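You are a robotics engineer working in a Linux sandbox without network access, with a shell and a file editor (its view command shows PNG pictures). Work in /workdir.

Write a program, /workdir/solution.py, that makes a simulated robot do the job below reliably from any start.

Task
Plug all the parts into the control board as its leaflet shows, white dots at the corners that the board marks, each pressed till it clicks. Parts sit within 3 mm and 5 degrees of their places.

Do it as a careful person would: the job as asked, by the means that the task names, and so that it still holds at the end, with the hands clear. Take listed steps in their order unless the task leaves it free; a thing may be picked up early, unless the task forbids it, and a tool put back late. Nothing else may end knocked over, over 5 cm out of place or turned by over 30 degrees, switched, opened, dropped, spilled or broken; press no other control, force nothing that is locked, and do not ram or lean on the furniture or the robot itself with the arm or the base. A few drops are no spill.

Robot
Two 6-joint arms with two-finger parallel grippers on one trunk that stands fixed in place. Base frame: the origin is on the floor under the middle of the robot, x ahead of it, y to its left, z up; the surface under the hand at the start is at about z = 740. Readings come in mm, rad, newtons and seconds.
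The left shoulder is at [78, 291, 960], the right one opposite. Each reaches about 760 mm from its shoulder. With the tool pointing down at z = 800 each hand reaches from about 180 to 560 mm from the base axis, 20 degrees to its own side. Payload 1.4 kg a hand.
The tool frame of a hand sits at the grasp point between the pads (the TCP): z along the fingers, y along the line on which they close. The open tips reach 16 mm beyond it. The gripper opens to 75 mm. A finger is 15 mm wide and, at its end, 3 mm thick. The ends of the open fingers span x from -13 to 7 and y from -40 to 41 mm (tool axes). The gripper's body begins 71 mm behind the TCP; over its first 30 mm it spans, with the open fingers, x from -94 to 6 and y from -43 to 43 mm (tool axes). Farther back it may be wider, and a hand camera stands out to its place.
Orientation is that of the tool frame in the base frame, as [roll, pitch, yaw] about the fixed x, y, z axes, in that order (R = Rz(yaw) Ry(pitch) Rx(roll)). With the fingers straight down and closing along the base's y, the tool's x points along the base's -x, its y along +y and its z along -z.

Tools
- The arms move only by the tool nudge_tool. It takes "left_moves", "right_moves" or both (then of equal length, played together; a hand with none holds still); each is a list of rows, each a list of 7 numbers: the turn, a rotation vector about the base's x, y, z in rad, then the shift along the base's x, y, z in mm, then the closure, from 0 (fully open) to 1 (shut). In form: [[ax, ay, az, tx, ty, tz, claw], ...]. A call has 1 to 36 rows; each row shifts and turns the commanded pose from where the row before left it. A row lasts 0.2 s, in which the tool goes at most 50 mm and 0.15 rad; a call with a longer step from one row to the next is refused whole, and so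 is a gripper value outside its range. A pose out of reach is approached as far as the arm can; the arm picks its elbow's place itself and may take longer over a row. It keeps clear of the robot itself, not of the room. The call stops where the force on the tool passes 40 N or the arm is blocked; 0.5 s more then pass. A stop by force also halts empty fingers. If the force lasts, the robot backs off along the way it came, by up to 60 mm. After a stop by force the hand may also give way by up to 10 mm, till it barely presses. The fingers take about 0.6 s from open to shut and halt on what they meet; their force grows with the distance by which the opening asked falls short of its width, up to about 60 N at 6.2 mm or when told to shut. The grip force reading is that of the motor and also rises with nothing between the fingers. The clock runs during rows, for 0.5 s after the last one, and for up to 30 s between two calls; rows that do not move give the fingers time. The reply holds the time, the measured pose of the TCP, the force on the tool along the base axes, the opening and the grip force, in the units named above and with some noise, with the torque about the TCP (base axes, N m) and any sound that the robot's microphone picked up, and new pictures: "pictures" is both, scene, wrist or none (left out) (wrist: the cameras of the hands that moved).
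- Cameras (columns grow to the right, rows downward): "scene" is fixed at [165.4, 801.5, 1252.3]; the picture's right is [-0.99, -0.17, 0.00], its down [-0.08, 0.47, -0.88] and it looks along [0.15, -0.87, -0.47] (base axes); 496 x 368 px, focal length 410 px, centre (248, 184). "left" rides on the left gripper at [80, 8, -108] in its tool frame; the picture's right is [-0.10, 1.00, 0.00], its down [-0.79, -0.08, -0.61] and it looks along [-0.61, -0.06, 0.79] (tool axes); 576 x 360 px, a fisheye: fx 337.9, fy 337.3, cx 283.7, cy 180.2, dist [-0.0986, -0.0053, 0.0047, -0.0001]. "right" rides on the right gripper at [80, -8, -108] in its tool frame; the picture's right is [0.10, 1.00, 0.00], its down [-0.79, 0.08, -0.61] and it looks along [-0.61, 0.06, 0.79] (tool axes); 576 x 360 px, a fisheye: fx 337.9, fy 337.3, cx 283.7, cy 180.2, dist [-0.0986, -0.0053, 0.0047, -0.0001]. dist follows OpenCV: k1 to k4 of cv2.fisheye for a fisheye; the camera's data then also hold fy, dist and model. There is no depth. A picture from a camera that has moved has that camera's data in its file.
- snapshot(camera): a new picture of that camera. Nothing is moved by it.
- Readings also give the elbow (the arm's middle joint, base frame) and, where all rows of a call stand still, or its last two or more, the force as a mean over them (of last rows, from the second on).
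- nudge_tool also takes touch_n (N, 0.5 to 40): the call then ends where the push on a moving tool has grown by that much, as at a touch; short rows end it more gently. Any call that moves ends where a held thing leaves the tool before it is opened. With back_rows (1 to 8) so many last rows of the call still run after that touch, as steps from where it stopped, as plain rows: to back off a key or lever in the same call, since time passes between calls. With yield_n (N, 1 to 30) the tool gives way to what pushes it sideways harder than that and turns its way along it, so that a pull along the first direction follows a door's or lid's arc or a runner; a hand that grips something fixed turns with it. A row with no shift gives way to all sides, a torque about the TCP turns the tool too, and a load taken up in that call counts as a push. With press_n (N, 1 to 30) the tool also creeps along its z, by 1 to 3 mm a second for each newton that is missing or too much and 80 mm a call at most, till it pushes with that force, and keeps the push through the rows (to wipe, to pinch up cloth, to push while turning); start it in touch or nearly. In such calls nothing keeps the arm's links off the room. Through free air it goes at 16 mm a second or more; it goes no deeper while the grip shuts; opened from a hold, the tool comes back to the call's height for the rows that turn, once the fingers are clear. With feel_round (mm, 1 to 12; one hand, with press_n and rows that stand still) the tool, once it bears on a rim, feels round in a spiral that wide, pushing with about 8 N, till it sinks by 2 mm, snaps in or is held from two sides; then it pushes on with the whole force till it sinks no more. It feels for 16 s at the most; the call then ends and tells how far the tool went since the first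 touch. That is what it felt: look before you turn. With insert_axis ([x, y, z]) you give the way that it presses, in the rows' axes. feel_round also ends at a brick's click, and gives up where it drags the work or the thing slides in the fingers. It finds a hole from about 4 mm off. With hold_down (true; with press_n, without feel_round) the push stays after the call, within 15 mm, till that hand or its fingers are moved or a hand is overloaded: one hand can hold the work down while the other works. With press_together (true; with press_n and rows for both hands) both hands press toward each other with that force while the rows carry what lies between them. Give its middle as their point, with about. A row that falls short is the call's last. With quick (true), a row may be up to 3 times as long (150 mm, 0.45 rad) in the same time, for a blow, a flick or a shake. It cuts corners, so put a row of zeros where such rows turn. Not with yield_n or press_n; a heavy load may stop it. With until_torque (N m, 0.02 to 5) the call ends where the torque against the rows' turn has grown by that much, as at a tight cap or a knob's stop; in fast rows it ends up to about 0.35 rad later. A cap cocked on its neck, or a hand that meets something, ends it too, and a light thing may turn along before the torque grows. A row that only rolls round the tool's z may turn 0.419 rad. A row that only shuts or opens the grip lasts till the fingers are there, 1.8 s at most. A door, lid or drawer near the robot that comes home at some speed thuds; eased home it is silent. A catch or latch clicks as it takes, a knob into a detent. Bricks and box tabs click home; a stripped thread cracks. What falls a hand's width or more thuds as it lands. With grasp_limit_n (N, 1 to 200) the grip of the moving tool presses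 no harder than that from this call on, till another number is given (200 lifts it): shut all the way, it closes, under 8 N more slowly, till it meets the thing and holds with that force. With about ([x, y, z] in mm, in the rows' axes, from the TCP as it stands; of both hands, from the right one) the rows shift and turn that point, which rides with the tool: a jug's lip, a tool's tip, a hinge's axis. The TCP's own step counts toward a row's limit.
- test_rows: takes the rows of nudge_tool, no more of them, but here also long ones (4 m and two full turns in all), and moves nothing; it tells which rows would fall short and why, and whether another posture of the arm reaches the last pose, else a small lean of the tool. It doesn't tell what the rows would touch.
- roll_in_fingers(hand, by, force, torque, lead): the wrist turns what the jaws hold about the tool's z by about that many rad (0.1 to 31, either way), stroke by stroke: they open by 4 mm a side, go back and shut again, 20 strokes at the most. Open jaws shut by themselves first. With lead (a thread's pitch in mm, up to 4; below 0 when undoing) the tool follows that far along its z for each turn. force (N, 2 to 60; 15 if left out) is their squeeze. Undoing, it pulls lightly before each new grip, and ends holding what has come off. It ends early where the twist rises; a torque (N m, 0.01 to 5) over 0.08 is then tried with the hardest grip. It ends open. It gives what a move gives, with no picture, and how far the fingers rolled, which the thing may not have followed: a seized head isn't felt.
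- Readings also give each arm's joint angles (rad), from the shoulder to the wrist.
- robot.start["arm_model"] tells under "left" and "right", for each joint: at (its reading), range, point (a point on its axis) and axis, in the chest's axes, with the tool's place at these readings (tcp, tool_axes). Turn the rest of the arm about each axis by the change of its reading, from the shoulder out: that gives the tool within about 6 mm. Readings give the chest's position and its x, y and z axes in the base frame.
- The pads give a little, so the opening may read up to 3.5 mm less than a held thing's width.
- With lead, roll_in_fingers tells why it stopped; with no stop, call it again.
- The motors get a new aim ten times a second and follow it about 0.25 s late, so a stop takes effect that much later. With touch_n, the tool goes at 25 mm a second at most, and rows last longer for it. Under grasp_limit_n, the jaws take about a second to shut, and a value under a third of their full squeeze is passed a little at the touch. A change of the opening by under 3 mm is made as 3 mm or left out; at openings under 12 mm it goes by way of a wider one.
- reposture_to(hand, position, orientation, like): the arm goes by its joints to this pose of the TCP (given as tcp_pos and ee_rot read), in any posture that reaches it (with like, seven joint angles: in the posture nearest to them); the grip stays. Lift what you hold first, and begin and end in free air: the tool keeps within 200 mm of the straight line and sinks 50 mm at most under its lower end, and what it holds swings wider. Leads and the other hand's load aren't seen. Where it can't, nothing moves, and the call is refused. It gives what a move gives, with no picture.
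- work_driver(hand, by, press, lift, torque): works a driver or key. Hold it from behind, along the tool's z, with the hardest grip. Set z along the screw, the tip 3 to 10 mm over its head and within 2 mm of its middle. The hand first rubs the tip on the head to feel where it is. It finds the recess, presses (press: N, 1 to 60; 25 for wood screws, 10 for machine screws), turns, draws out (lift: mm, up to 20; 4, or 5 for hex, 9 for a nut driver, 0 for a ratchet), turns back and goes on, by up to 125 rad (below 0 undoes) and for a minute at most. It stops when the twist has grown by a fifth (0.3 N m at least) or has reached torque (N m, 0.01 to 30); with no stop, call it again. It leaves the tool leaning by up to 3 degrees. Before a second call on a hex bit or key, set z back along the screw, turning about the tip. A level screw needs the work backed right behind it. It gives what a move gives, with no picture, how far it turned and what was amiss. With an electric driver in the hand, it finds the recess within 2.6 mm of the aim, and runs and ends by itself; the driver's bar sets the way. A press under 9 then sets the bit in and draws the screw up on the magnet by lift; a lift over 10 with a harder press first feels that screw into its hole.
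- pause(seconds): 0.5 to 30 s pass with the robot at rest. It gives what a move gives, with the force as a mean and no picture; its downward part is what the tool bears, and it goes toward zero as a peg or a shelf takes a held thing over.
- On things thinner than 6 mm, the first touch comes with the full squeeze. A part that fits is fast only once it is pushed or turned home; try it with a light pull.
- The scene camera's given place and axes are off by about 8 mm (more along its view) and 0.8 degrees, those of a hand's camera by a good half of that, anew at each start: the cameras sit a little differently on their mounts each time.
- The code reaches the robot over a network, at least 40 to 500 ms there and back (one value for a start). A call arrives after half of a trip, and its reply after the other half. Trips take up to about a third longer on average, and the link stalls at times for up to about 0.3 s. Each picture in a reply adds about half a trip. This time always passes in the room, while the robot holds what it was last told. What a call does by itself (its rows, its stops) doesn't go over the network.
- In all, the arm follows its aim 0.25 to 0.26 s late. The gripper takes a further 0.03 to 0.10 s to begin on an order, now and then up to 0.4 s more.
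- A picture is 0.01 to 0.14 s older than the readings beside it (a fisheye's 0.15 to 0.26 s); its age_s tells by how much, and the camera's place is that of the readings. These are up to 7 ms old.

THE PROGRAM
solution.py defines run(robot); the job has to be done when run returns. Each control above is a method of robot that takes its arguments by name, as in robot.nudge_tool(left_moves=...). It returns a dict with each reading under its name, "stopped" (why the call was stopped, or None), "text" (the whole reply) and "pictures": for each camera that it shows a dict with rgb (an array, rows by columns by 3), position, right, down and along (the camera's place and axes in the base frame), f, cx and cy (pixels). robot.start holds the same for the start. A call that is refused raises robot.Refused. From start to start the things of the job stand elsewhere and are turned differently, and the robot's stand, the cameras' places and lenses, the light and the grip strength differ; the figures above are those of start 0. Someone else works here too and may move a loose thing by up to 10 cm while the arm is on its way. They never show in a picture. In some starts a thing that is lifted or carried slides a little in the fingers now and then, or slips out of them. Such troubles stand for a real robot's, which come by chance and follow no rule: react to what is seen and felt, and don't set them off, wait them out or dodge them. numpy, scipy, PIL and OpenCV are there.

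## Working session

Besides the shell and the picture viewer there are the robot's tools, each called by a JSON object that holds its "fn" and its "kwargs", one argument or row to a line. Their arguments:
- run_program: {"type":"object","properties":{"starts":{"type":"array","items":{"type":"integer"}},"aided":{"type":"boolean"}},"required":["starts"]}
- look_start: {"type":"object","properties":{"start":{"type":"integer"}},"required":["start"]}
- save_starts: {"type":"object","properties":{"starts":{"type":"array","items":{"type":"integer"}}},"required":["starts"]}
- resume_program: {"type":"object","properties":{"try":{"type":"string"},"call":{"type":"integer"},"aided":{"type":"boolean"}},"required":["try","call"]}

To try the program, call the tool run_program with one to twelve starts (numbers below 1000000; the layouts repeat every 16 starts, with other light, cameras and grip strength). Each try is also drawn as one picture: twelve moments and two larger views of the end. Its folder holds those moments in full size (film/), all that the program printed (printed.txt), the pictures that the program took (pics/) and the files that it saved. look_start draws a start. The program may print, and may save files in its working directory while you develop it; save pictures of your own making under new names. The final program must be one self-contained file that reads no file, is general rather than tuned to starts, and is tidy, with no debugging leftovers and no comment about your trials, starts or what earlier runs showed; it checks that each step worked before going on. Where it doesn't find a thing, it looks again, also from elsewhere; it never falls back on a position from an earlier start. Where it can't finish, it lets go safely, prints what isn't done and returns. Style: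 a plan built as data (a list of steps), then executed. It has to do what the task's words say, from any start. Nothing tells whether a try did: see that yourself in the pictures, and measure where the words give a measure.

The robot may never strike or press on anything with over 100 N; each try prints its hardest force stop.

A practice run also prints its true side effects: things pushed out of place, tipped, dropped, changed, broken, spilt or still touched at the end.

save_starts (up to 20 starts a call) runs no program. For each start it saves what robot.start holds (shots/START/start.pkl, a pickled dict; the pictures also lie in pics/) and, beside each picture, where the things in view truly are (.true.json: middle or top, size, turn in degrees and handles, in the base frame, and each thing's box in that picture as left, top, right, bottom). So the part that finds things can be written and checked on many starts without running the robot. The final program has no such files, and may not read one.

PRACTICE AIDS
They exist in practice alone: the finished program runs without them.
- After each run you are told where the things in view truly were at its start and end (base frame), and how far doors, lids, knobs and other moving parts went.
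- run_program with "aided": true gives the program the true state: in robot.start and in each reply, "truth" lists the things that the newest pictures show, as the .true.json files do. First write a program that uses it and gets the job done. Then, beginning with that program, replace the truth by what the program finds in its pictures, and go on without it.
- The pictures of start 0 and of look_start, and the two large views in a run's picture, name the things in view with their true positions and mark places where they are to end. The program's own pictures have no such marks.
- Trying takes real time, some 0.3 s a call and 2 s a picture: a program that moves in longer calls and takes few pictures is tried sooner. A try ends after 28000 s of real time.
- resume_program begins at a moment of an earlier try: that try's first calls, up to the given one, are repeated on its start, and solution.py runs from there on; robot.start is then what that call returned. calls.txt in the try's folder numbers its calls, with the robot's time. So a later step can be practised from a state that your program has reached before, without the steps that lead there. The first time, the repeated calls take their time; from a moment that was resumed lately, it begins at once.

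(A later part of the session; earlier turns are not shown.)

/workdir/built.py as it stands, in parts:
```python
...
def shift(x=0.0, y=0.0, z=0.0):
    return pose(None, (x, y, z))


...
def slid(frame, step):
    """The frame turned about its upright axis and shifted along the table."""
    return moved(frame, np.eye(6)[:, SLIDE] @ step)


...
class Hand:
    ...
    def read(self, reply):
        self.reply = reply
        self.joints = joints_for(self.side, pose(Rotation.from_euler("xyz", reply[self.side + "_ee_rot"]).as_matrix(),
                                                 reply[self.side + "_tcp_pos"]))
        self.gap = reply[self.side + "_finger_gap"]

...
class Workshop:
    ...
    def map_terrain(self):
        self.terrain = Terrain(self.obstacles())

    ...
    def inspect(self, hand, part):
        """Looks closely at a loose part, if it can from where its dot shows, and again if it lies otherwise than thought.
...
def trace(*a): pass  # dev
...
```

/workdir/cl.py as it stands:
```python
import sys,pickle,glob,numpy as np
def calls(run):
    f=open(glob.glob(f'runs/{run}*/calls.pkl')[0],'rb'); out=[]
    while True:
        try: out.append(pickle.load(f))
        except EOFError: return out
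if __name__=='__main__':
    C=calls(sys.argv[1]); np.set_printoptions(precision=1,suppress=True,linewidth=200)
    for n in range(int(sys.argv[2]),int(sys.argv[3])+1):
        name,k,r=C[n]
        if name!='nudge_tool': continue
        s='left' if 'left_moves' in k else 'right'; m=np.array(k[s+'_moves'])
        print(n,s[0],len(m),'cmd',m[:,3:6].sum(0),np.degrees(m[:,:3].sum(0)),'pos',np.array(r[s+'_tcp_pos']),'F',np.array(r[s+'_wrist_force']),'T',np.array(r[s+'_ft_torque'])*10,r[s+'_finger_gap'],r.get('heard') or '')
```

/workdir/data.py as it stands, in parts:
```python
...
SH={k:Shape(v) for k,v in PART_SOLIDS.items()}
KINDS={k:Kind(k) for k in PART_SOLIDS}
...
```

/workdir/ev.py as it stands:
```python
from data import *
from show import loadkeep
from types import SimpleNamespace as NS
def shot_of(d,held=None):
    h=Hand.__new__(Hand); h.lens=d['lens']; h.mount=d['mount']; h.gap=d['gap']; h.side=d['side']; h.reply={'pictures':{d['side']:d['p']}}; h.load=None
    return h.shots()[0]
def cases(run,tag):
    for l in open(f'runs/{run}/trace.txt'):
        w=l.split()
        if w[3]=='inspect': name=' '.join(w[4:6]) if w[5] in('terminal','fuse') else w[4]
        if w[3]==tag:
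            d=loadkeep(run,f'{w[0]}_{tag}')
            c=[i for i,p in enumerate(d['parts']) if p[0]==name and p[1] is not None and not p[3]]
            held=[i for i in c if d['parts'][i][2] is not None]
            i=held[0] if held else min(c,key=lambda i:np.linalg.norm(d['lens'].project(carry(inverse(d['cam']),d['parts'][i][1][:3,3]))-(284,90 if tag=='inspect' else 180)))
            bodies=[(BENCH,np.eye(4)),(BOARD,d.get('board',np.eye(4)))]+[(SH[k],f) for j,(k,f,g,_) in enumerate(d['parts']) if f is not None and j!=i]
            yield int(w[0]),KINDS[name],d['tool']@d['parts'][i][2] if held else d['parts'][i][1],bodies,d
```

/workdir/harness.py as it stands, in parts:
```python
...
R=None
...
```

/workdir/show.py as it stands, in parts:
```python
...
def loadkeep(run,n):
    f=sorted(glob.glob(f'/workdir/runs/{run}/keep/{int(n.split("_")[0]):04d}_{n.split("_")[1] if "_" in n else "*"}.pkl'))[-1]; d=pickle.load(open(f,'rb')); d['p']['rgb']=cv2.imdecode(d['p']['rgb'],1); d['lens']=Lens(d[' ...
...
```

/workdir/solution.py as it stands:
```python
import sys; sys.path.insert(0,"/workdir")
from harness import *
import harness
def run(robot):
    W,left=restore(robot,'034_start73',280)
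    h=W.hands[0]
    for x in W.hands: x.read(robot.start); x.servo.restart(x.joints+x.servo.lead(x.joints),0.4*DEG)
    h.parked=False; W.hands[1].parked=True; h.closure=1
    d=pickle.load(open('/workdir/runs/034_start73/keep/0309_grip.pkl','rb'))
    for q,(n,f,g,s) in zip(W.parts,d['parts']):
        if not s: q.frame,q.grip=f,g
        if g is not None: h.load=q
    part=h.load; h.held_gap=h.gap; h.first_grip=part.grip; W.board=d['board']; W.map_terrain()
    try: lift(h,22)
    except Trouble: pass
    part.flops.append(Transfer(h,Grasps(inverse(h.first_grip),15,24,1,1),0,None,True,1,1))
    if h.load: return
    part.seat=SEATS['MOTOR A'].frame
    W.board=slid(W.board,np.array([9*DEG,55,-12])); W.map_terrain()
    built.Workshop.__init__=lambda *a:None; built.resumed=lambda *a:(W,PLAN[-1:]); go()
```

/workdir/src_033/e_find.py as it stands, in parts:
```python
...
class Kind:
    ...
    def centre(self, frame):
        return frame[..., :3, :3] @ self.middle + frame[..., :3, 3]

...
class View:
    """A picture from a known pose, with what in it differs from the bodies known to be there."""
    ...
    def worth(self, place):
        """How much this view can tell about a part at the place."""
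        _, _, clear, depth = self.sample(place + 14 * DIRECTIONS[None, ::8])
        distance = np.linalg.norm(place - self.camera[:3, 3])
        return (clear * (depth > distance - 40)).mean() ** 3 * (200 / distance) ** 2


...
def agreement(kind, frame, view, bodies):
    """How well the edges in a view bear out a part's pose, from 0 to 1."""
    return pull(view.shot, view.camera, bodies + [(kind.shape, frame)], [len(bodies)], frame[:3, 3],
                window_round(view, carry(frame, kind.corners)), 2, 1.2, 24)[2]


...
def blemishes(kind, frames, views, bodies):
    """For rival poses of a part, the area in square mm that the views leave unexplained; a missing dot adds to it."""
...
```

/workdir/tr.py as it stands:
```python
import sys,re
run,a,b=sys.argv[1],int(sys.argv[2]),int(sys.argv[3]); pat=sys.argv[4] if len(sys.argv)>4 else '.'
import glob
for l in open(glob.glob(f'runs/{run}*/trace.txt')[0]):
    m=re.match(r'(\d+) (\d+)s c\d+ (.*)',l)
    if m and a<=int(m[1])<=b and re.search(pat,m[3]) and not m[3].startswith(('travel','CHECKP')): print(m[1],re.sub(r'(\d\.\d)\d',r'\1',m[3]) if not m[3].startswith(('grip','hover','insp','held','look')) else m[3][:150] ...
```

{"fn": "resume_program", "kwargs": {
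  "try": "034_start73",
  "call": 323
}}

```text
start 73: the program ran to its end; ended at 1161 s after 27 calls; force stops 0; side effects: none; picture: runs/039_start73/film.png
truly, at the start (base frame, mm): processor module middle [308.0, 51.0, 758.0], turned 122.0 degrees; regulator module middle [337.0, 140.0, 757.0], turned 41.0 degrees; receiver module middle [598.0, -134.0, 758.0], turned -168.0 degrees; motor driver middle [468.0, 100.0, 756.0], turned 107.0 degrees; motor driver middle [273.0, 175.0, 748.0], turned 112.0 degrees; plug-in relay middle [510.0, 213.0, 756.0], turned 128.0 degrees; plug-in relay middle [289.0, -170.0, 756.0], turned -174.0 degrees; green blade fuse middle [287.0, -125.0, 752.0], turned 117.0 degrees; orange blade fuse middle [348.0, -122.0, 752.0], turned 153.0 degrees; red blade fuse middle [275.0, -35.0, 749.0], turned -179.0 degrees; two-way terminal block middle [350.0, 20.0, 755.0], turned -20.0 degrees; two-way terminal block middle [408.0, -253.0, 755.0], turned 149.0 degrees; three-way terminal block middle [473.0, -237.0, 755.0], turned -113.0 degrees; four-way terminal block middle [610.0, -343.0, 755.0], turned 95.0 degrees; speed knob middle [320.0, 211.0, 756.0], turned 26.0 degrees; control board middle [465.0, -70.0, 768.0], turned -90.0 degrees
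truly, at the end (base frame, mm): processor module middle [419.0, -106.0, 775.0], turned -89.0 degrees; regulator module middle [468.0, -125.0, 775.0], turned -88.0 degrees; receiver module middle [468.0, -159.0, 776.0], turned -89.0 degrees; motor driver middle [466.0, -53.0, 777.0], turned -89.0 degrees; motor driver middle [467.0, -89.0, 777.0], turned -88.0 degrees; plug-in relay middle [466.0, -17.0, 781.0], turned 90.0 degrees; plug-in relay middle [448.0, 19.0, 777.0], turned 91.0 degrees; green blade fuse middle [287.0, -125.0, 752.0], turned 117.0 degrees; orange blade fuse middle [348.0, -122.0, 752.0], turned 152.0 degrees; red blade fuse middle [273.0, -35.0, 749.0], turned 180.0 degrees; two-way terminal block middle [509.0, 20.0, 778.0], turned -89.0 degrees; two-way terminal block middle [408.0, -253.0, 755.0], turned 149.0 degrees; three-way terminal block middle [511.0, -76.0, 777.0], turned -90.0 degrees; four-way terminal block middle [512.0, -138.0, 777.0], turned -90.0 degrees; speed knob middle [420.0, -158.0, 786.0], turned -73.0 degrees; dusting brush middle [340.0, 415.0, 783.0], turned -90.0 degrees
All parts have clicked home.
cpu 12 MB 332
```

```bash
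cd /workdir; cut -c1-180 runs/039_start73/trace.txt | grep -vE "miss|down"; python3 cl.py 039_start73 0 27 | cut -c1-170; grep -i -E "heard|sound" runs/039_start73/replies.txt
```

```text
281 1080s c2 lifted 22 2.87 -5.50
284 1086s c2 TROUBLE the part is stuck
284 1086s c3 travel left 18 12.97
285 1092s c3 travel right 22 0.00
286 1100s c4 look right 0.79 [1.47 0.34] [8.65 55.17 -11.18]
286 1100s c5 inspect knob 0.49 0.93 [0.29 7.55] True
286 1100s c5 PLAN knob right True 1.20 y 40.01 40.00 0 [-5.09 0.00 18.89] [-145.41 282.01 8.15]
286 1100s c5 travel right 7 0.00
287 1105s c6 look right 0.68 [1.38 0.87] [8.65 55.17 -11.18]
287 1105s c6 hover 0.44 0.83 [-0.01 -0.00 4.33 0.14 0.47 0.01]
290 1113s c6 closed 18.30 20.00
290 1113s c7 look right 0.71 [1.34 0.53] [8.65 55.17 -11.18]
290 1113s c7 held True 0.55 0.87 [-0.16 -0.05 0.00 -0.49 2.51 0.16]
291 1116s c7 lifted 35.00 34.45 -1.90
291 1116s c7 travel right 11 7.18
292 1122s c8 look right 0.42 [1.25 0.43] [8.36 55.66 -10.67]
292 1122s c9 grip 0 [0.79 0.78 0.75 0.72] [185.00 181.00 178.00 176.00 185.00] 0.00 [0.00 0.20 0.00 0.10 -0.00 0.30]
292 1122s c9 boardfit 0.18
292 1122s c9 travel right 15 42.63
293 1129s c10 boardfit 0.14
293 1129s c10 boardfit 0.78
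293 1129s c10 BOARD [0.14 0.78] [0.43 -2.24 2.26]
293 1129s c11 look right 0.80 [0.46 0.12] [1.07 -2.10 1.74]
293 1129s c11 travel right 15 7.14
294 1135s c11 look right 0.81 [1.06 0.06] [0.88 -1.70 1.31]
294 1135s c12 grip 0 [0.75 0.75 0.75 0.50] [166.00 165.00 166.00 185.00 166.00] 0.00 [0.00 0.10 -0.00 0.00 0.00 0.00]
295 1139s c12 above [0 0] [0.08 0.03 0.12 0.39 0.03 13.54]
296 1141s c12 entered [0.00 -0.38 -0.16 3.50 0.42 7.40]
297 1143s c12 leaned [-0.11 -0.16 -0.18 2.23 -0.29 6.84]
299 1145s c12 pressed 14 9.83 False [5.50 1.20 4.00]
301 1147s c12 STOPPED stopped in row 4 (right hand): the arm was blocked; the commanded pose is now the measured one
301 1147s c12 pressed 21 9.64 False [-0.70 0.60 3.60]
303 1150s c12 STOPPED stopped in row 7 (right hand): the arm was blocked; the commanded pose is now the measured one
303 1150s c12 pressed 27 10.48 True [0.70 -0.80 2.00]
304 1152s c12 after [-0.08 -0.28 -0.23 3.12 -0.00 0.51]
306 1156s c12 DONE plug the knob into shaft
306 1156s c12 CHECKPOINT
306 1156s c12 travel right 14 0.00
1 l 4 cmd [ 3.4 -2.5 36.2] [-0.8 -1.   0. ] pos [495.3  13.5 802.2] F [ 3.9 -1.3 -5.5] T [-0.6 -0.4  1.7] 14.0 
2 l 4 cmd [ -9.5   5.7 -39.3] [1.7 3.1 0.2] pos [493.8  13.8 802.8] F [-0.9  1.7  1.5] T [ 0.   0.3 -0.3] 14.0 
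3 l 4 cmd [ 0.  0. -0.] [ 0. -0.  0.] pos [493.2  14.1 800.3] F [-1.2  1.3  1.1] T [-0.1 -0.2  0.1] 21.8 
4 l 5 cmd [ 4.9 -3.7 52.9] [-1.1 -1.6  0.1] pos [491.5  15.8 827.5] F [ 0.6  0.8 -1.1] T [-0.6 -0.2  0.2] 21.8 
5 l 21 cmd [-200.3  387.2  170.1] [  9.  -22.4  25.9] pos [ 297.8  397.3 1025.9] F [ 1.3 -1.1  0.6] T [ 0.  -0.7  0.1] 21.8 
6 r 31 cmd [  23.   604.7 -232.7] [-15.5  38.1  86.2] pos [323.7 204.8 801.5] F [-1.2 -4.4  0.6] T [ 0.8 -0.1  0.2] 74.5 
7 r 11 cmd [13.7  6.4 22.1] [13.3 -1.9 36. ] pos [332. 206. 800.] F [ 1.4  3.6 -1.1] T [-0.6  0.1 -0.3] 28.9 
8 r 9 cmd [ -2.8  -5.  -60.1] [-3.   2.4  5.2] pos [331.4 206.  764.5] F [-3.  -4.4  1.5] T [ 0.1 -0.4  0. ] 28.9 
9 r 4 cmd [ 4.8  5.  12.2] [ 1.1 -2.6 -0.5] pos [332.4 206.6 765.2] F [-1.6 -0.6 -0.3] T [ 0.   0.8 -0.2] 28.9 
10 r 4 cmd [ 0. -0.  0.] [-0.  0. -0.] pos [332.5 206.6 765.3] F [-0.7  0.1 -0.4] T [0.  0.8 0.1] 18.3 
11 r 6 cmd [-1.2  2.4 54.1] [ 1.2  0.3 -0.1] pos [333.7 207.6 800.3] F [-0.7 -0.2 -1.9] T [0.2 0.1 0.3] 18.3 
12 r 25 cmd [ 149.  -394.8  -15.4] [ -2.9  -2.4 -94.1] pos [ 488.3 -179.4  817.4] F [ 0.1 -0.6  0.7] T [0.2 0.3 0.9] 18.3 
13 r 20 cmd [-32.5  78.6 119.2] [-4.7 29.2  1.8] pos [ 456.7 -109.   932.3] F [-2.1 -2.2 -0.4] T [-0.2  0.1  0.5] 18.3 
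14 r 19 cmd [ -40.2  -56.1 -117.4] [  2.4 -31.1  -8. ] pos [ 416.8 -158.2  816.8] F [ 0.8 -0.8  1.4] T [-0.1  0.5  0.6] 18.3 
15 r 6 cmd [  0.2  -3.4 -11.7] [-0.5 -0.3 -0.1] pos [ 416.3 -160.1  804.1] F [-0.1  0.2  1. ] T [0.5 0.3 0.5] 18.3 
16 r 6 cmd [ 3.2  4.  -6.6] [ 1.   0.2 -0.2] pos [ 419.2 -159.6  797.8] F [ 0.  -1.2  2. ] T [-0.2  0.3  0.3] 18.3 pop
17 r 4 cmd [-22.6  -9.8 -10.1] [-2.3  4.6  1. ] pos [ 418.  -160.3  797.3] F [3.4 1.5 1.5] T [-0.2 -0.4 -0.2] 18.3 
19 r 4 cmd [-41.8 -18.7 -27.8] [-3.9  9.8  0.4] pos [ 415.3 -160.9  791.4] F [5.5 1.2 4. ] T [-0.2 -0.7  0.3] 18.3 
21 r 4 cmd [-36.7 -15.  -18.7] [-2.9  8.2  0.3] pos [ 418.5 -160.4  791.3] F [-0.7  0.6  3.6] T [0.6 0.6 0.2] 18.3 
23 r 7 cmd [-125.9  -53.7  -60. ] [-10.7  27.8   1.3] pos [ 418.3 -160.3  790.4] F [ 0.7 -0.8  2. ] T [0.7 0.4 0. ] 18.3 snap
24 r 4 cmd [8.9 3.1 9.1] [ 0.4 -2.1 -0.2] pos [ 418.8 -160.   790.8] F [ 0.1 -0.2  0.2] T [0.2 0.3 0.1] 18.3 
25 r 4 cmd [-0. -0.  0.] [-0.  0. -0.] pos [ 418.6 -159.9  790.8] F [0.5 1.1 0.2] T [-0.2 -0.2  0.2] 26.1 
26 r 6 cmd [ 4.2  2.2 44.5] [ 0.5 -1.2 -0. ] pos [ 418.8 -160.1  825.9] F [-0.2 -0.4 -1.8] T [ 0.5 -0.3  0. ] 26.1 
27 r 18 cmd [-126.1 -241.5  187.4] [ -2.2 -28.6 -25.6] pos [ 300.1 -400.  1033.1] F [0.2 1.7 1.7] T [-0.2 -0.3 -0.3] 74.9 
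heard: pop
heard: snap
```

View /workdir/runs/039_start73/film.png

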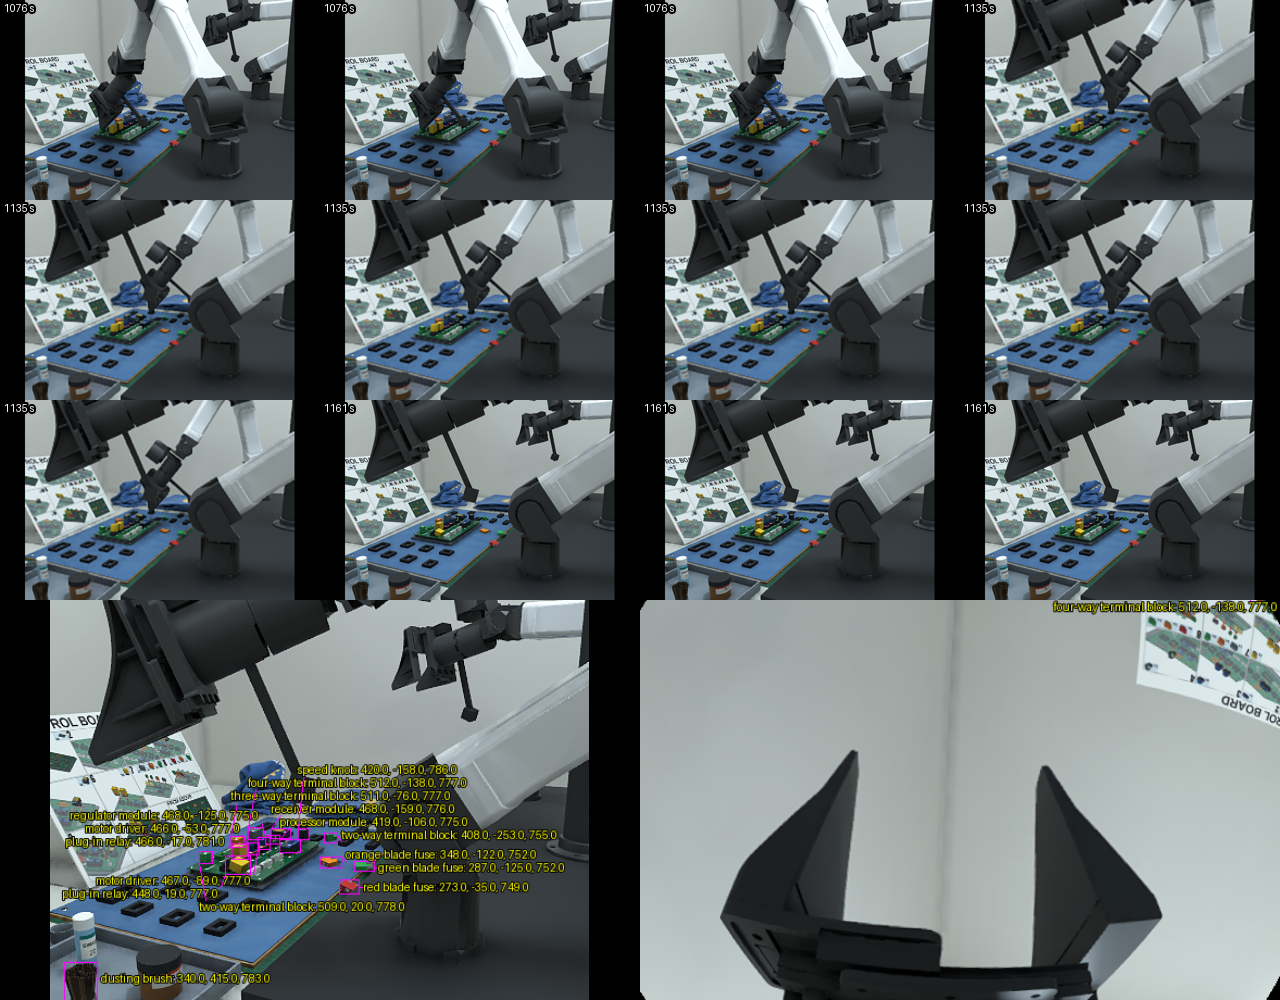

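```bash
cd /workdir; grep -h "^heard" runs/*/replies.txt | sort | uniq -c; grep -l "heard.*pop" runs/*/replies.txt; grep -B14 -A3 "heard: pop" runs/039_start73/replies.txt | cut -c1-200; ls runs/039_start73/pics runs/039_start73/film runs/039_start73/keep; tail -32 runs/039_start73/calls.txt | cut -c1-150
```

```text
      5 heard: pop
    400 heard: snap
      1 heard: thud, thud, thud
runs/020_start17/replies.txt
runs/023_start29/replies.txt
runs/034_start78/replies.txt
runs/039_start73/replies.txt
left_joint angles: [-0.33, -0.988, 0.0, 2.625, 0.307, 1.672, 0.026]
left_elbow: [-130.2, 235.1, 1105.0]
right_tcp_pos: [419.2, -159.6, 797.8]
right_ee_rot: [-3.032, 0.667, -3.047]
right_wrist_force: [0.0, -1.2, 2.0]
right_mean force: [-0.65, -0.49, 2.01]
right_ft_torque: [-0.02, 0.03, 0.03]
right_finger_gap: 18.3
right_grip_force: 55.8
right_joint angles: [0.483, 0.382, 0.0, 2.272, -0.106, 1.913, 0.323]
right_elbow: [165.0, -245.0, 1205.1]
right joints allow a turn about the tool's z of: [1.745, -2.443]
chest position: [-0.1, -0.1, 960.1]
chest axes: [[1.0, 0.0, 0.0], [0.0, 1.0, 0.0], [0.0, 0.0, 1.0]]
heard: pop
stops so far: 10
#297 nudge_tool {'right_moves': 4}
time_s: 1142.7
runs/039_start73/film:
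00_1076s.png
01_1076s.png
02_1076s.png
03_1135s.png
04_1135s.png
05_1135s.png
06_1135s.png
07_1135s.png
08_1135s.png
09_1161s.png
10_1161s.png
11_1161s.png

runs/039_start73/keep:
0286_inspect.pkl
0287_hover.pkl
0290_held.pkl
0292_grip.pkl
0293_board.pkl
0294_grip.pkl

runs/039_start73/pics:
378_right.json
378_right.png
379_right.json
379_right.png
382_right.json
382_right.png
384_right.json
384_right.png
385_right.json
385_right.png
386_right.json
386_right.png
319 1070.3 s test_rows
320 1073.3 s nudge_tool
321 1073.6 s test_rows
322 1076.1 s nudge_tool
323 1077.8 s nudge_tool
324 1080.4 s nudge_tool
325 1082.1 s nudge_tool
326 1084.0 s nudge_tool
327 1085.9 s nudge_tool
328 1092.2 s nudge_tool
329 1099.8 s nudge_tool
330 1105.3 s nudge_tool
331 1109.1 s nudge_tool
332 1110.8 s nudge_tool
333 1112.9 s nudge_tool
334 1115.7 s nudge_tool
335 1121.7 s nudge_tool
336 1128.6 s nudge_tool
337 1135.4 s nudge_tool
338 1138.9 s nudge_tool
339 1141.0 s nudge_tool
340 1142.7 s nudge_tool
341 1143.1 s test_rows
342 1144.8 s nudge_tool
343 1145.1 s test_rows
344 1147.3 s nudge_tool
345 1147.7 s test_rows
346 1150.5 s nudge_tool
347 1152.2 s nudge_tool
348 1153.9 s nudge_tool
349 1156.0 s nudge_tool
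350 1160.5 s nudge_tool
```

```bash
cd /workdir; for r in 020_start17 023_start29 034_start78; do for n in $(awk '/^#/{n=substr($1,2)} /^heard.*pop/{print n}' runs/$r/replies.txt); do echo "== $r pop at $n"; python3 tr.py $r $((n-7)) $((n+5)) | grep -vE "miss|look|down" | cut -c1-130; python3 cl.py $r $((n-2)) $((n+1)) | cut -c1-150; done; done
```

```text
== 020_start17 pop at 328
322 above [0 0] [0.2 -0.1 0.2 -0.1 -0.7 12.2]
323 entered [0.5 -0.3 -0.0 0.4 -1.1 6.2]
324 leaned [0.6 0.2 -0.0 -1.5 0.5 3.4]
325 STOPPED stopped in row 4 (left hand): the arm was blocked; the commanded pose is now the measured one
325 pressed 14 1.7 False [-0.4 0.7 1.9]
326 STOPPED stopped in row 6 (left hand): the arm was blocked; the commanded pose is now the measured one
326 pressed 21 1.4 False [0.8 0.3 1.7]
327 STOPPED stopped in row 8 (left hand): the arm was blocked; the commanded pose is now the measured one
327 pressed 27 -1.1 True [3.8 -2.7 -0.5]
328 after [-0.0 -0.0 -0.2 -0.9 -0.3 1.1]
330 RESULT grey terminal True 97
332 inspect orange terminal 0.65 0.86 [0.26 0.34] True
332 PLAN orange terminal right False 9.6 y 10.0 10.0 0 [14.5 0.0 11.7] [85.4 -274.6 7.5]
333 hover 0.67 0.85 [0.00 -0.00 0.29 -0.01 -0.02 -0.00]
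326 l 6 cmd [-103.2   68.2 -101.8] [14.9 24.7 -2.9] pos [500.3  11.8 789.9] F [0.8 0.3 1.7] T [ 0.2 -0.1  0.2] 29.2 
327 l 8 cmd [-138.4   92.5 -120.1] [19.3 32.3 -3.3] pos [500.   12.6 787.4] F [ 3.8 -2.7 -0.5] T [4.  0.8 2.5] 29.2 snap
328 l 4 cmd [ 7.4 -3.1 11.9] [-0.9 -2.   0.5] pos [501.6  12.4 789.6] F [ 0.1 -0.3 -0.4] T [-0.5  0.1 -0.1] 29.2 pop
329 l 4 cmd [ 0. -0.  0.] [-0. -0.  0.] pos [501.5  12.4 789.6] F [-0.6 -0.3 -0.1] T [-0.1  0.  -0.1] 36.1 snap
== 023_start29 pop at 205
198 pressed 27 -6.9 False [0.4 1.0 23.8]
200 pressed 32 -8.8 False [0.2 2.1 30.3]
202 pressed 32 -10.8 False [-0.9 -1.2 29.2]
203 after [0.4 -0.2 -0.3 1.6 -1.9 -0.6]
204 pulled [0.3 -0.1 -0.3 0.7 -2.3 2.2]
205 grip 0 [0.83 0.75 0.85] [251.52 250.57 246.94 251.52] 0.00 [0.00 -0.40 0.00 0.00 0.10] [0.00 -2.90 -1.30 0.10 2.50] [-0.10 38.
209 above [0 0] [0.0 -0.4 0.2 -0.6 0.8 11.5]
210 entered [-0.2 -0.3 0.2 -0.8 0.9 6.4]
203 r 6 cmd [20.3 32.8 88.1] [ 8.3 -2.9 -0.1] pos [414.5 -19.1 792.8] F [1.1 0.2 3.6] T [-0.5 -0.3  0. ] 22.0 
204 r 4 cmd [ 6.6  4.7 47.2] [ 1.8 -2.1  0. ] pos [413.4 -19.8 796.9] F [-0.9 -0.4 -9.5] T [ 0.9 -0.1  0.1] 22.0 
205 r 8 cmd [-11.5  -3.4 -26.1] [-2.8  2.9  0. ] pos [409.8 -20.8 806.8] F [1.7 1.  0.4] T [-0.4  0.5  0.2] 22.0 pop
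206 r 4 cmd [  1.4  -1.7 -11.6] [0.7 0.8 0.5] pos [412.5 -19.2 803. ] F [0.8 0.9 1.1] T [-0.1  0.1 -0.2] 22.0 
== 034_start78 pop at 36
29 entered [0.1 0.6 -0.0 -1.5 1.0 4.4]
30 leaned [-0.8 0.3 -0.1 -1.2 -1.7 3.4]
32 pressed 14 -3.1 False [1.1 0.8 11.0]
34 pressed 21 -5.6 False [1.4 1.7 16.2]
36 pressed 27 -8.3 False [-0.2 0.6 23.7]
38 pressed 32 -12.2 False [0.1 0.5 26.7]
40 pressed 32 -13.1 False [-0.3 0.1 28.8]
41 after [-1.1 0.1 0.1 -1.3 -0.2 -1.8]
34 r 4 cmd [-16.4 -12.1 -22.5] [-4.5  3.   0.4] pos [ 418.4 -159.6  796.5] F [ 1.4  1.7 16.2] T [1.  0.1 0.1] 17.9 
36 r 4 cmd [-14.6  -9.5 -15. ] [-3.3  2.5  0.4] pos [ 416.3 -160.8  793.7] F [-0.2  0.6 23.7] T [ 0.9 -0.2  0. ] 17.9 pop
== 034_start78 pop at 52
45 entered [-0.2 0.5 0.0 -0.7 -0.3 3.3]
46 leaned [-0.7 0.2 -0.1 -0.5 -2.2 1.0]
48 pressed 14 -3.5 False [0.6 1.2 8.8]
50 pressed 21 -6.0 False [0.9 0.4 15.7]
52 pressed 27 -8.8 False [0.0 0.8 23.3]
54 pressed 32 -12.3 False [0.7 0.9 27.2]
56 pressed 32 -13.4 False [-0.5 0.4 29.6]
57 after [-1.0 0.1 0.0 -0.6 -0.8 -2.3]
50 r 4 cmd [-16.6 -12.3 -20.8] [-4.4  3.1  0.3] pos [ 418.7 -160.3  796.5] F [ 0.9  0.4 15.7] T [0.6 0.8 0.2] 17.9 
52 r 4 cmd [-14.5  -9.9 -15. ] [-3.5  2.6  0.3] pos [ 416.5 -160.6  793.6] F [ 0.   0.8 23.3] T [-2.1  0.  -0.1] 17.9 pop
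```

```bash
cd /workdir; python3 - <<'EOF'
import cv2,numpy as np
ims=[cv2.imread(f'runs/039_start73/pics/{n}_right.png') for n in (384,385,386)]
f=[cv2.imread(f'runs/039_start73/film/{n}') for n in ('03_1135s.png','09_1161s.png')]
print([i.shape for i in ims+f])
a=np.vstack([np.hstack(ims[:2]),np.hstack([ims[2],cv2.resize(np.hstack([x[150:340,80:270] for x in f]),(576,288),interpolation=cv2.INTER_CUBIC).repeat(1,0)[:288].copy() if False else np.pad(cv2.resize(np.hstack([x[150:340,80:270] for x in f]),(576,288),interpolation=cv2.INTER_CUBIC),((0,72),(0,0),(0,0)))])])
cv2.imwrite('v/a.png',a)
EOF
```

```text
[(360, 576, 3), (360, 576, 3), (360, 576, 3), (400, 640, 3), (400, 640, 3)]
```

View /workdir/v/a.png

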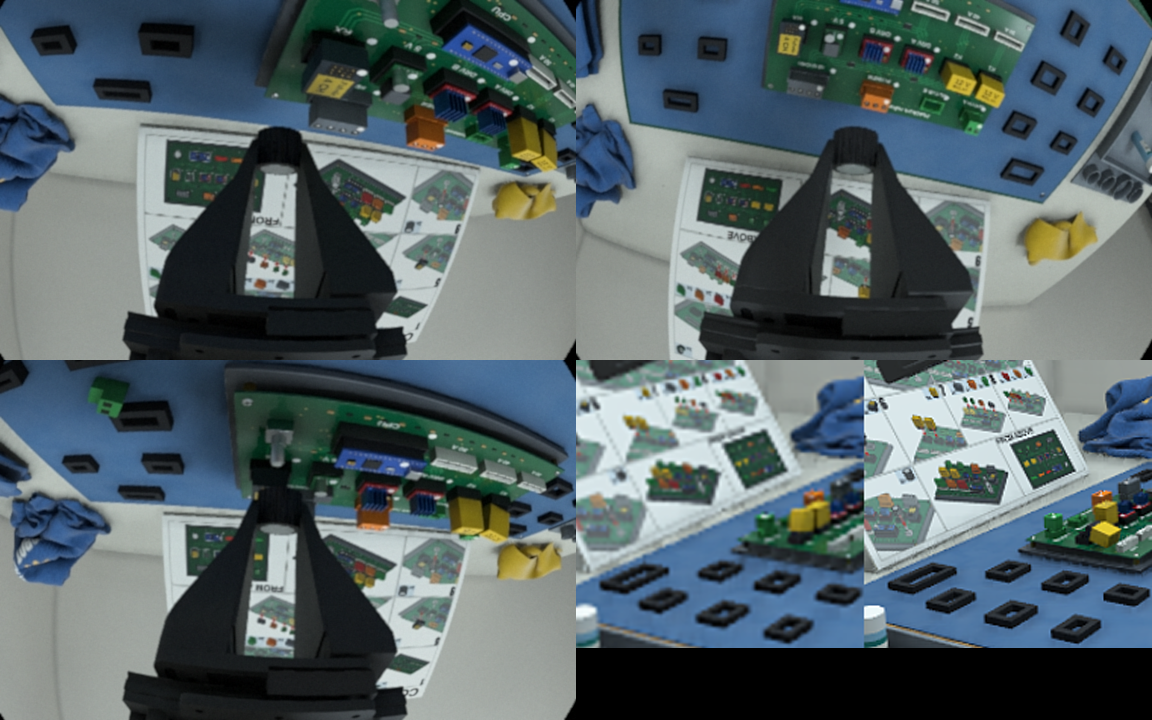

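```bash
cd /workdir; for f in runs/0[23]*/replies.txt; do awk -v f=$f '/^#/{n=$1;k=$2} /^heard/{print k}' $f; done | sort | uniq -c; awk '/^#/{n=substr($1,2)+0} n>=29&&n<=36' runs/034_start78/replies.txt | grep -vE "^left_|chest|elbow|joint" | cut -c1-170
```

```text
    350 nudge_tool
#29 nudge_tool {'right_moves': 6}
time_s: 150.0
right_tcp_pos: [420.4, -156.7, 807.0]
right_ee_rot: [3.097, -0.358, 1.564]
right_wrist_force: [-2.3, 0.1, 1.7]
right_mean force: [-2.81, -0.69, 2.69]
right_ft_torque: [0.03, 0.05, 0.03]
right_finger_gap: 17.9
right_grip_force: 51.2
#30 nudge_tool {'right_moves': 4}
time_s: 151.6
right_tcp_pos: [420.7, -158.9, 805.9]
right_ee_rot: [3.093, -0.342, 1.562]
right_wrist_force: [0.6, 0.8, 3.1]
right_mean force: [0.39, 0.95, 2.72]
right_ft_torque: [-0.07, 0.04, 0.0]
right_finger_gap: 17.9
right_grip_force: 50.9
#31 test_rows {'right_moves': 1}
every row is in reach
#32 nudge_tool {'right_moves': 4}
time_s: 153.3
right_tcp_pos: [419.6, -160.0, 799.1]
right_ee_rot: [3.095, -0.326, 1.564]
right_wrist_force: [1.1, 0.8, 11.0]
right_mean force: [1.12, 1.7, 9.84]
right_ft_torque: [0.0, 0.06, 0.02]
right_finger_gap: 17.9
right_grip_force: 51.1
#33 test_rows {'right_moves': 1}
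every row is in reach
#34 nudge_tool {'right_moves': 4}
time_s: 155.1
right_tcp_pos: [418.4, -159.6, 796.5]
right_ee_rot: [3.098, -0.323, 1.564]
right_wrist_force: [1.4, 1.7, 16.2]
right_mean force: [0.47, 0.8, 16.34]
right_ft_torque: [0.1, 0.01, 0.01]
right_finger_gap: 17.9
right_grip_force: 51.0
#35 test_rows {'right_moves': 1}
every row is in reach
#36 nudge_tool {'right_moves': 4}
time_s: 156.8
right_tcp_pos: [416.3, -160.8, 793.7]
right_ee_rot: [3.105, -0.319, 1.56]
right_wrist_force: [-0.2, 0.6, 23.7]
right_mean force: [-0.76, 0.5, 22.61]
right_ft_torque: [0.09, -0.02, 0.0]
right_finger_gap: 17.9
right_grip_force: 50.6
heard: pop
```

```bash
cd /workdir; python3 - <<'EOF'
s=open('solution.py').read()
s=s.replace("    W.board=slid(W.board,np.array([9*DEG,55,-12])); W.map_terrain()\n",'''    old=built.can_hold
    def ch(shop,hand,tool):
        r=harness.R.pause(seconds=20); trace('PAUSED',r.get('heard')); return old(shop,hand,tool)
    built.can_hold=ch
''')
open('solution.py','w').write(s)
EOF
```

```text
(no output)
```

{"fn": "resume_program", "kwargs": {
  "try": "034_start73",
  "call": 323
}}

```text
start 73: the program ran to its end; ended at 1169 s after 28 calls; force stops 0; side effects: none; picture: runs/040_start73/film.png
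truly, at the start (base frame, mm): processor module middle [308.0, 51.0, 758.0], turned 122.0 degrees; regulator module middle [337.0, 140.0, 757.0], turned 41.0 degrees; receiver module middle [598.0, -134.0, 758.0], turned -168.0 degrees; motor driver middle [468.0, 100.0, 756.0], turned 107.0 degrees; motor driver middle [273.0, 175.0, 748.0], turned 112.0 degrees; plug-in relay middle [510.0, 213.0, 756.0], turned 128.0 degrees; plug-in relay middle [289.0, -170.0, 756.0], turned -174.0 degrees; green blade fuse middle [287.0, -125.0, 752.0], turned 117.0 degrees; orange blade fuse middle [348.0, -122.0, 752.0], turned 153.0 degrees; red blade fuse middle [275.0, -35.0, 749.0], turned -179.0 degrees; two-way terminal block middle [350.0, 20.0, 755.0], turned -20.0 degrees; two-way terminal block middle [408.0, -253.0, 755.0], turned 149.0 degrees; three-way terminal block middle [473.0, -237.0, 755.0], turned -113.0 degrees; four-way terminal block middle [610.0, -343.0, 755.0], turned 95.0 degrees; speed knob middle [320.0, 211.0, 756.0], turned 26.0 degrees; control board middle [465.0, -70.0, 768.0], turned -90.0 degrees
truly, at the end (base frame, mm): processor module middle [420.0, -106.0, 775.0], turned -89.0 degrees; regulator module middle [468.0, -125.0, 775.0], turned -88.0 degrees; receiver module middle [469.0, -159.0, 776.0], turned -89.0 degrees; motor driver middle [467.0, -53.0, 777.0], turned -89.0 degrees; motor driver middle [467.0, -89.0, 777.0], turned -88.0 degrees; plug-in relay middle [466.0, -17.0, 781.0], turned 90.0 degrees; plug-in relay middle [466.0, 19.0, 781.0], turned 92.0 degrees; green blade fuse middle [287.0, -125.0, 752.0], turned 117.0 degrees; orange blade fuse middle [348.0, -122.0, 752.0], turned 152.0 degrees; red blade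 fuse middle [273.0, -35.0, 749.0], turned 180.0 degrees; two-way terminal block middle [510.0, 20.0, 778.0], turned -90.0 degrees; two-way terminal block middle [408.0, -253.0, 755.0], turned 149.0 degrees; three-way terminal block middle [512.0, -76.0, 777.0], turned -90.0 degrees; four-way terminal block middle [513.0, -138.0, 777.0], turned -90.0 degrees; speed knob middle [421.0, -158.0, 786.0], turned 18.0 degrees; dusting brush middle [340.0, 415.0, 783.0], turned -90.0 degrees
All parts have clicked home.
cpu 5 MB 325
```

```bash
cd /workdir; sed -n 105,135p src/e_find.py; cat > t45.py <<'EOF'
"""seated vs empty sockets: edge agreement"""
from ev import *
import glob,pickle
cv2.setNumThreads(1)
out=[]
fs=[('039_start73','0293_board')]+[(f.split('/')[1],f.split('/')[3][:-4]) for f in sorted(glob.glob('runs/034_start7[2678]/keep/*inspect.pkl'))[::2]]
for run,k in fs:
    d=loadkeep(run,k); B=d['board']; cam=d['cam']
    if np.linalg.norm(cam[:2,3])>300: continue
    P=[p for p in d['parts'] if p[1] is not None and p[2] is None]
    bodies=[(BENCH,np.eye(4)),(BOARD,B)]+[(SH[p[0]],p[1]) for p in P]
    view=View(shot_of(d),cam,bodies[:2])
    for name,label in LEAFLET:
        kind=KINDS[name]; f=B@SEATS[label].frame; c=kind.centre(f)
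        w=view.worth(c)
        if w<0.1: continue
        j=[i for i,p in enumerate(P) if p[3] and np.linalg.norm(p[1][:3,3]-f[:3,3])<3]
        b=[x for i,x in enumerate(bodies) if i-2 not in j]
        ray=c-cam[:3,3]; dist=np.linalg.norm(ray)
        fl=blemishes(kind,[f,shift(z=-50)@f],[view],b)
        out.append((run,k,name,bool(j),dist,np.arccos(-ray[2]/dist)/DEG,w,agreement(kind,f,view,b),*fl))
pickle.dump(out,open('t45.pkl','wb'))
for o in out[:15]: print(o[2],o[3],np.round(o[4:],2))
A=np.array([o[3:] for o in out],float)
for lo,hi in((0,35),(35,50),(50,90)):
  for s in(1,0):
    m=(A[:,0]==s)&(A[:,2]>=lo)&(A[:,2]<hi)
    if m.any(): print(lo,hi,s,m.sum(),np.percentile(A[m,4],[0,2,10,50,90,98,100]).round(2),np.percentile(A[m,6]-A[m,5],[0,2,10,50,90,98,100]).round())
EOF
time python3 t45.py
```

```text
                        [np.maximum(clutter, 0.35), np.minimum(odd, clutter + 0.15)], odd)
        depth = cv2.dilate(drawing.depth, np.ones((3, 3)))
        self.layers = np.dstack([seen, odd, shot.clear, depth]).astype(np.float16)

    def pixels(self, points):
        return self.shot.lens.project(carry(inverse(self.camera), points)).astype(np.float32)

    def sample(self, points):
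        """Tone, oddness, clearness and known depth where the points appear."""
        size = self.shot.lens.size
        pixels = self.pixels(points)
        low = np.clip(pixels.min((0, 1)).astype(int) - 1, 0, size - 2)
        high = np.clip(pixels.max((0, 1)).astype(int) + 2, low + 2, size)
        layers = self.layers[low[1]:high[1], low[0]:high[0]].astype(np.float32)
        seen, rest = (cv2.remap(np.ascontiguousarray(part), pixels - low.astype(np.float32), None, cv2.INTER_LINEAR)
                      for part in (layers[..., :3], layers[..., 3:]))
        return seen, *cv2.split(rest)

    def worth(self, place):
        """How much this view can tell about a part at the place."""
        _, _, clear, depth = self.sample(place + 14 * DIRECTIONS[None, ::8])
        distance = np.linalg.norm(place - self.camera[:3, 3])
        return (clear * (depth > distance - 40)).mean() ** 3 * (200 / distance) ** 2


def evidence(kind, seen, odd, clear):
    """How much better than the known bodies each material of a part, in shade to lit, explains each pixel."""
    colours = tone(lit(*np.meshgrid(kind.materials, SLOPES, indexing="ij"))).reshape(-1, 3)
    return np.stack([(odd - oddness(seen - colour)) * clear for colour in colours])


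driver True [285.93  28.08   0.49   0.77 620.16 907.18]
driver True [278.55  25.08   0.52   0.63 607.15 873.72]
regulator True [277.07  23.66   0.52   0.77 543.81 759.96]
receiver True [278.08  24.45   0.52   0.65 591.07 951.29]
relay True [ 309.35   36.73    0.42    0.52  973.1  1291.25]
relay True [ 293.84   32.46    0.46    0.93  817.42 1505.05]
grey terminal True [296.61  31.82   0.45   0.75 586.65 946.97]
orange terminal True [300.95  33.13   0.44   0.86 488.58 936.94]
green terminal True [331.3   40.47   0.36   0.77 670.92 838.41]
green terminal False [314.79  36.81   0.4    0.5  527.88 423.36]
red fuse False [266.06  21.08   0.46   0.39 491.96 259.99]
orange fuse False [278.74  27.05   0.51   0.42 635.08 474.55]
green fuse False [295.8   32.93   0.46   0.51 907.52 821.73]
green terminal False [213.43  49.61   0.26   0.31 604.53 523.07]
processor True [212.32  50.73   0.13   0.83 647.11 955.97]
0 35 1 7 [0.63 0.63 0.64 0.77 0.89 0.92 0.93] [216. 222. 246. 360. 544. 659. 688.]
0 35 0 7 [0.29 0.29 0.3  0.39 0.51 0.51 0.51] [-232. -232. -231. -137.  -79.  -70.  -68.]
35 50 1 18 [0.52 0.57 0.69 0.82 0.87 0.9  0.91] [167. 183. 217. 353. 692. 738. 761.]
35 50 0 33 [0.31 0.33 0.43 0.62 0.71 0.82 0.86] [-264. -260. -219. -127.  -82.  -64.  -63.]
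50 90 1 121 [0.57 0.66 0.75 0.83 0.88 0.91 0.91] [ 80. 116. 153. 248. 595. 672. 716.]
50 90 0 100 [0.05 0.19 0.23 0.43 0.64 0.72 0.77] [-299. -284. -225. -132.  -81.  -51.  -41.]
real	0m57.550s
user	1m1.721s
sys	0m2.318s
```

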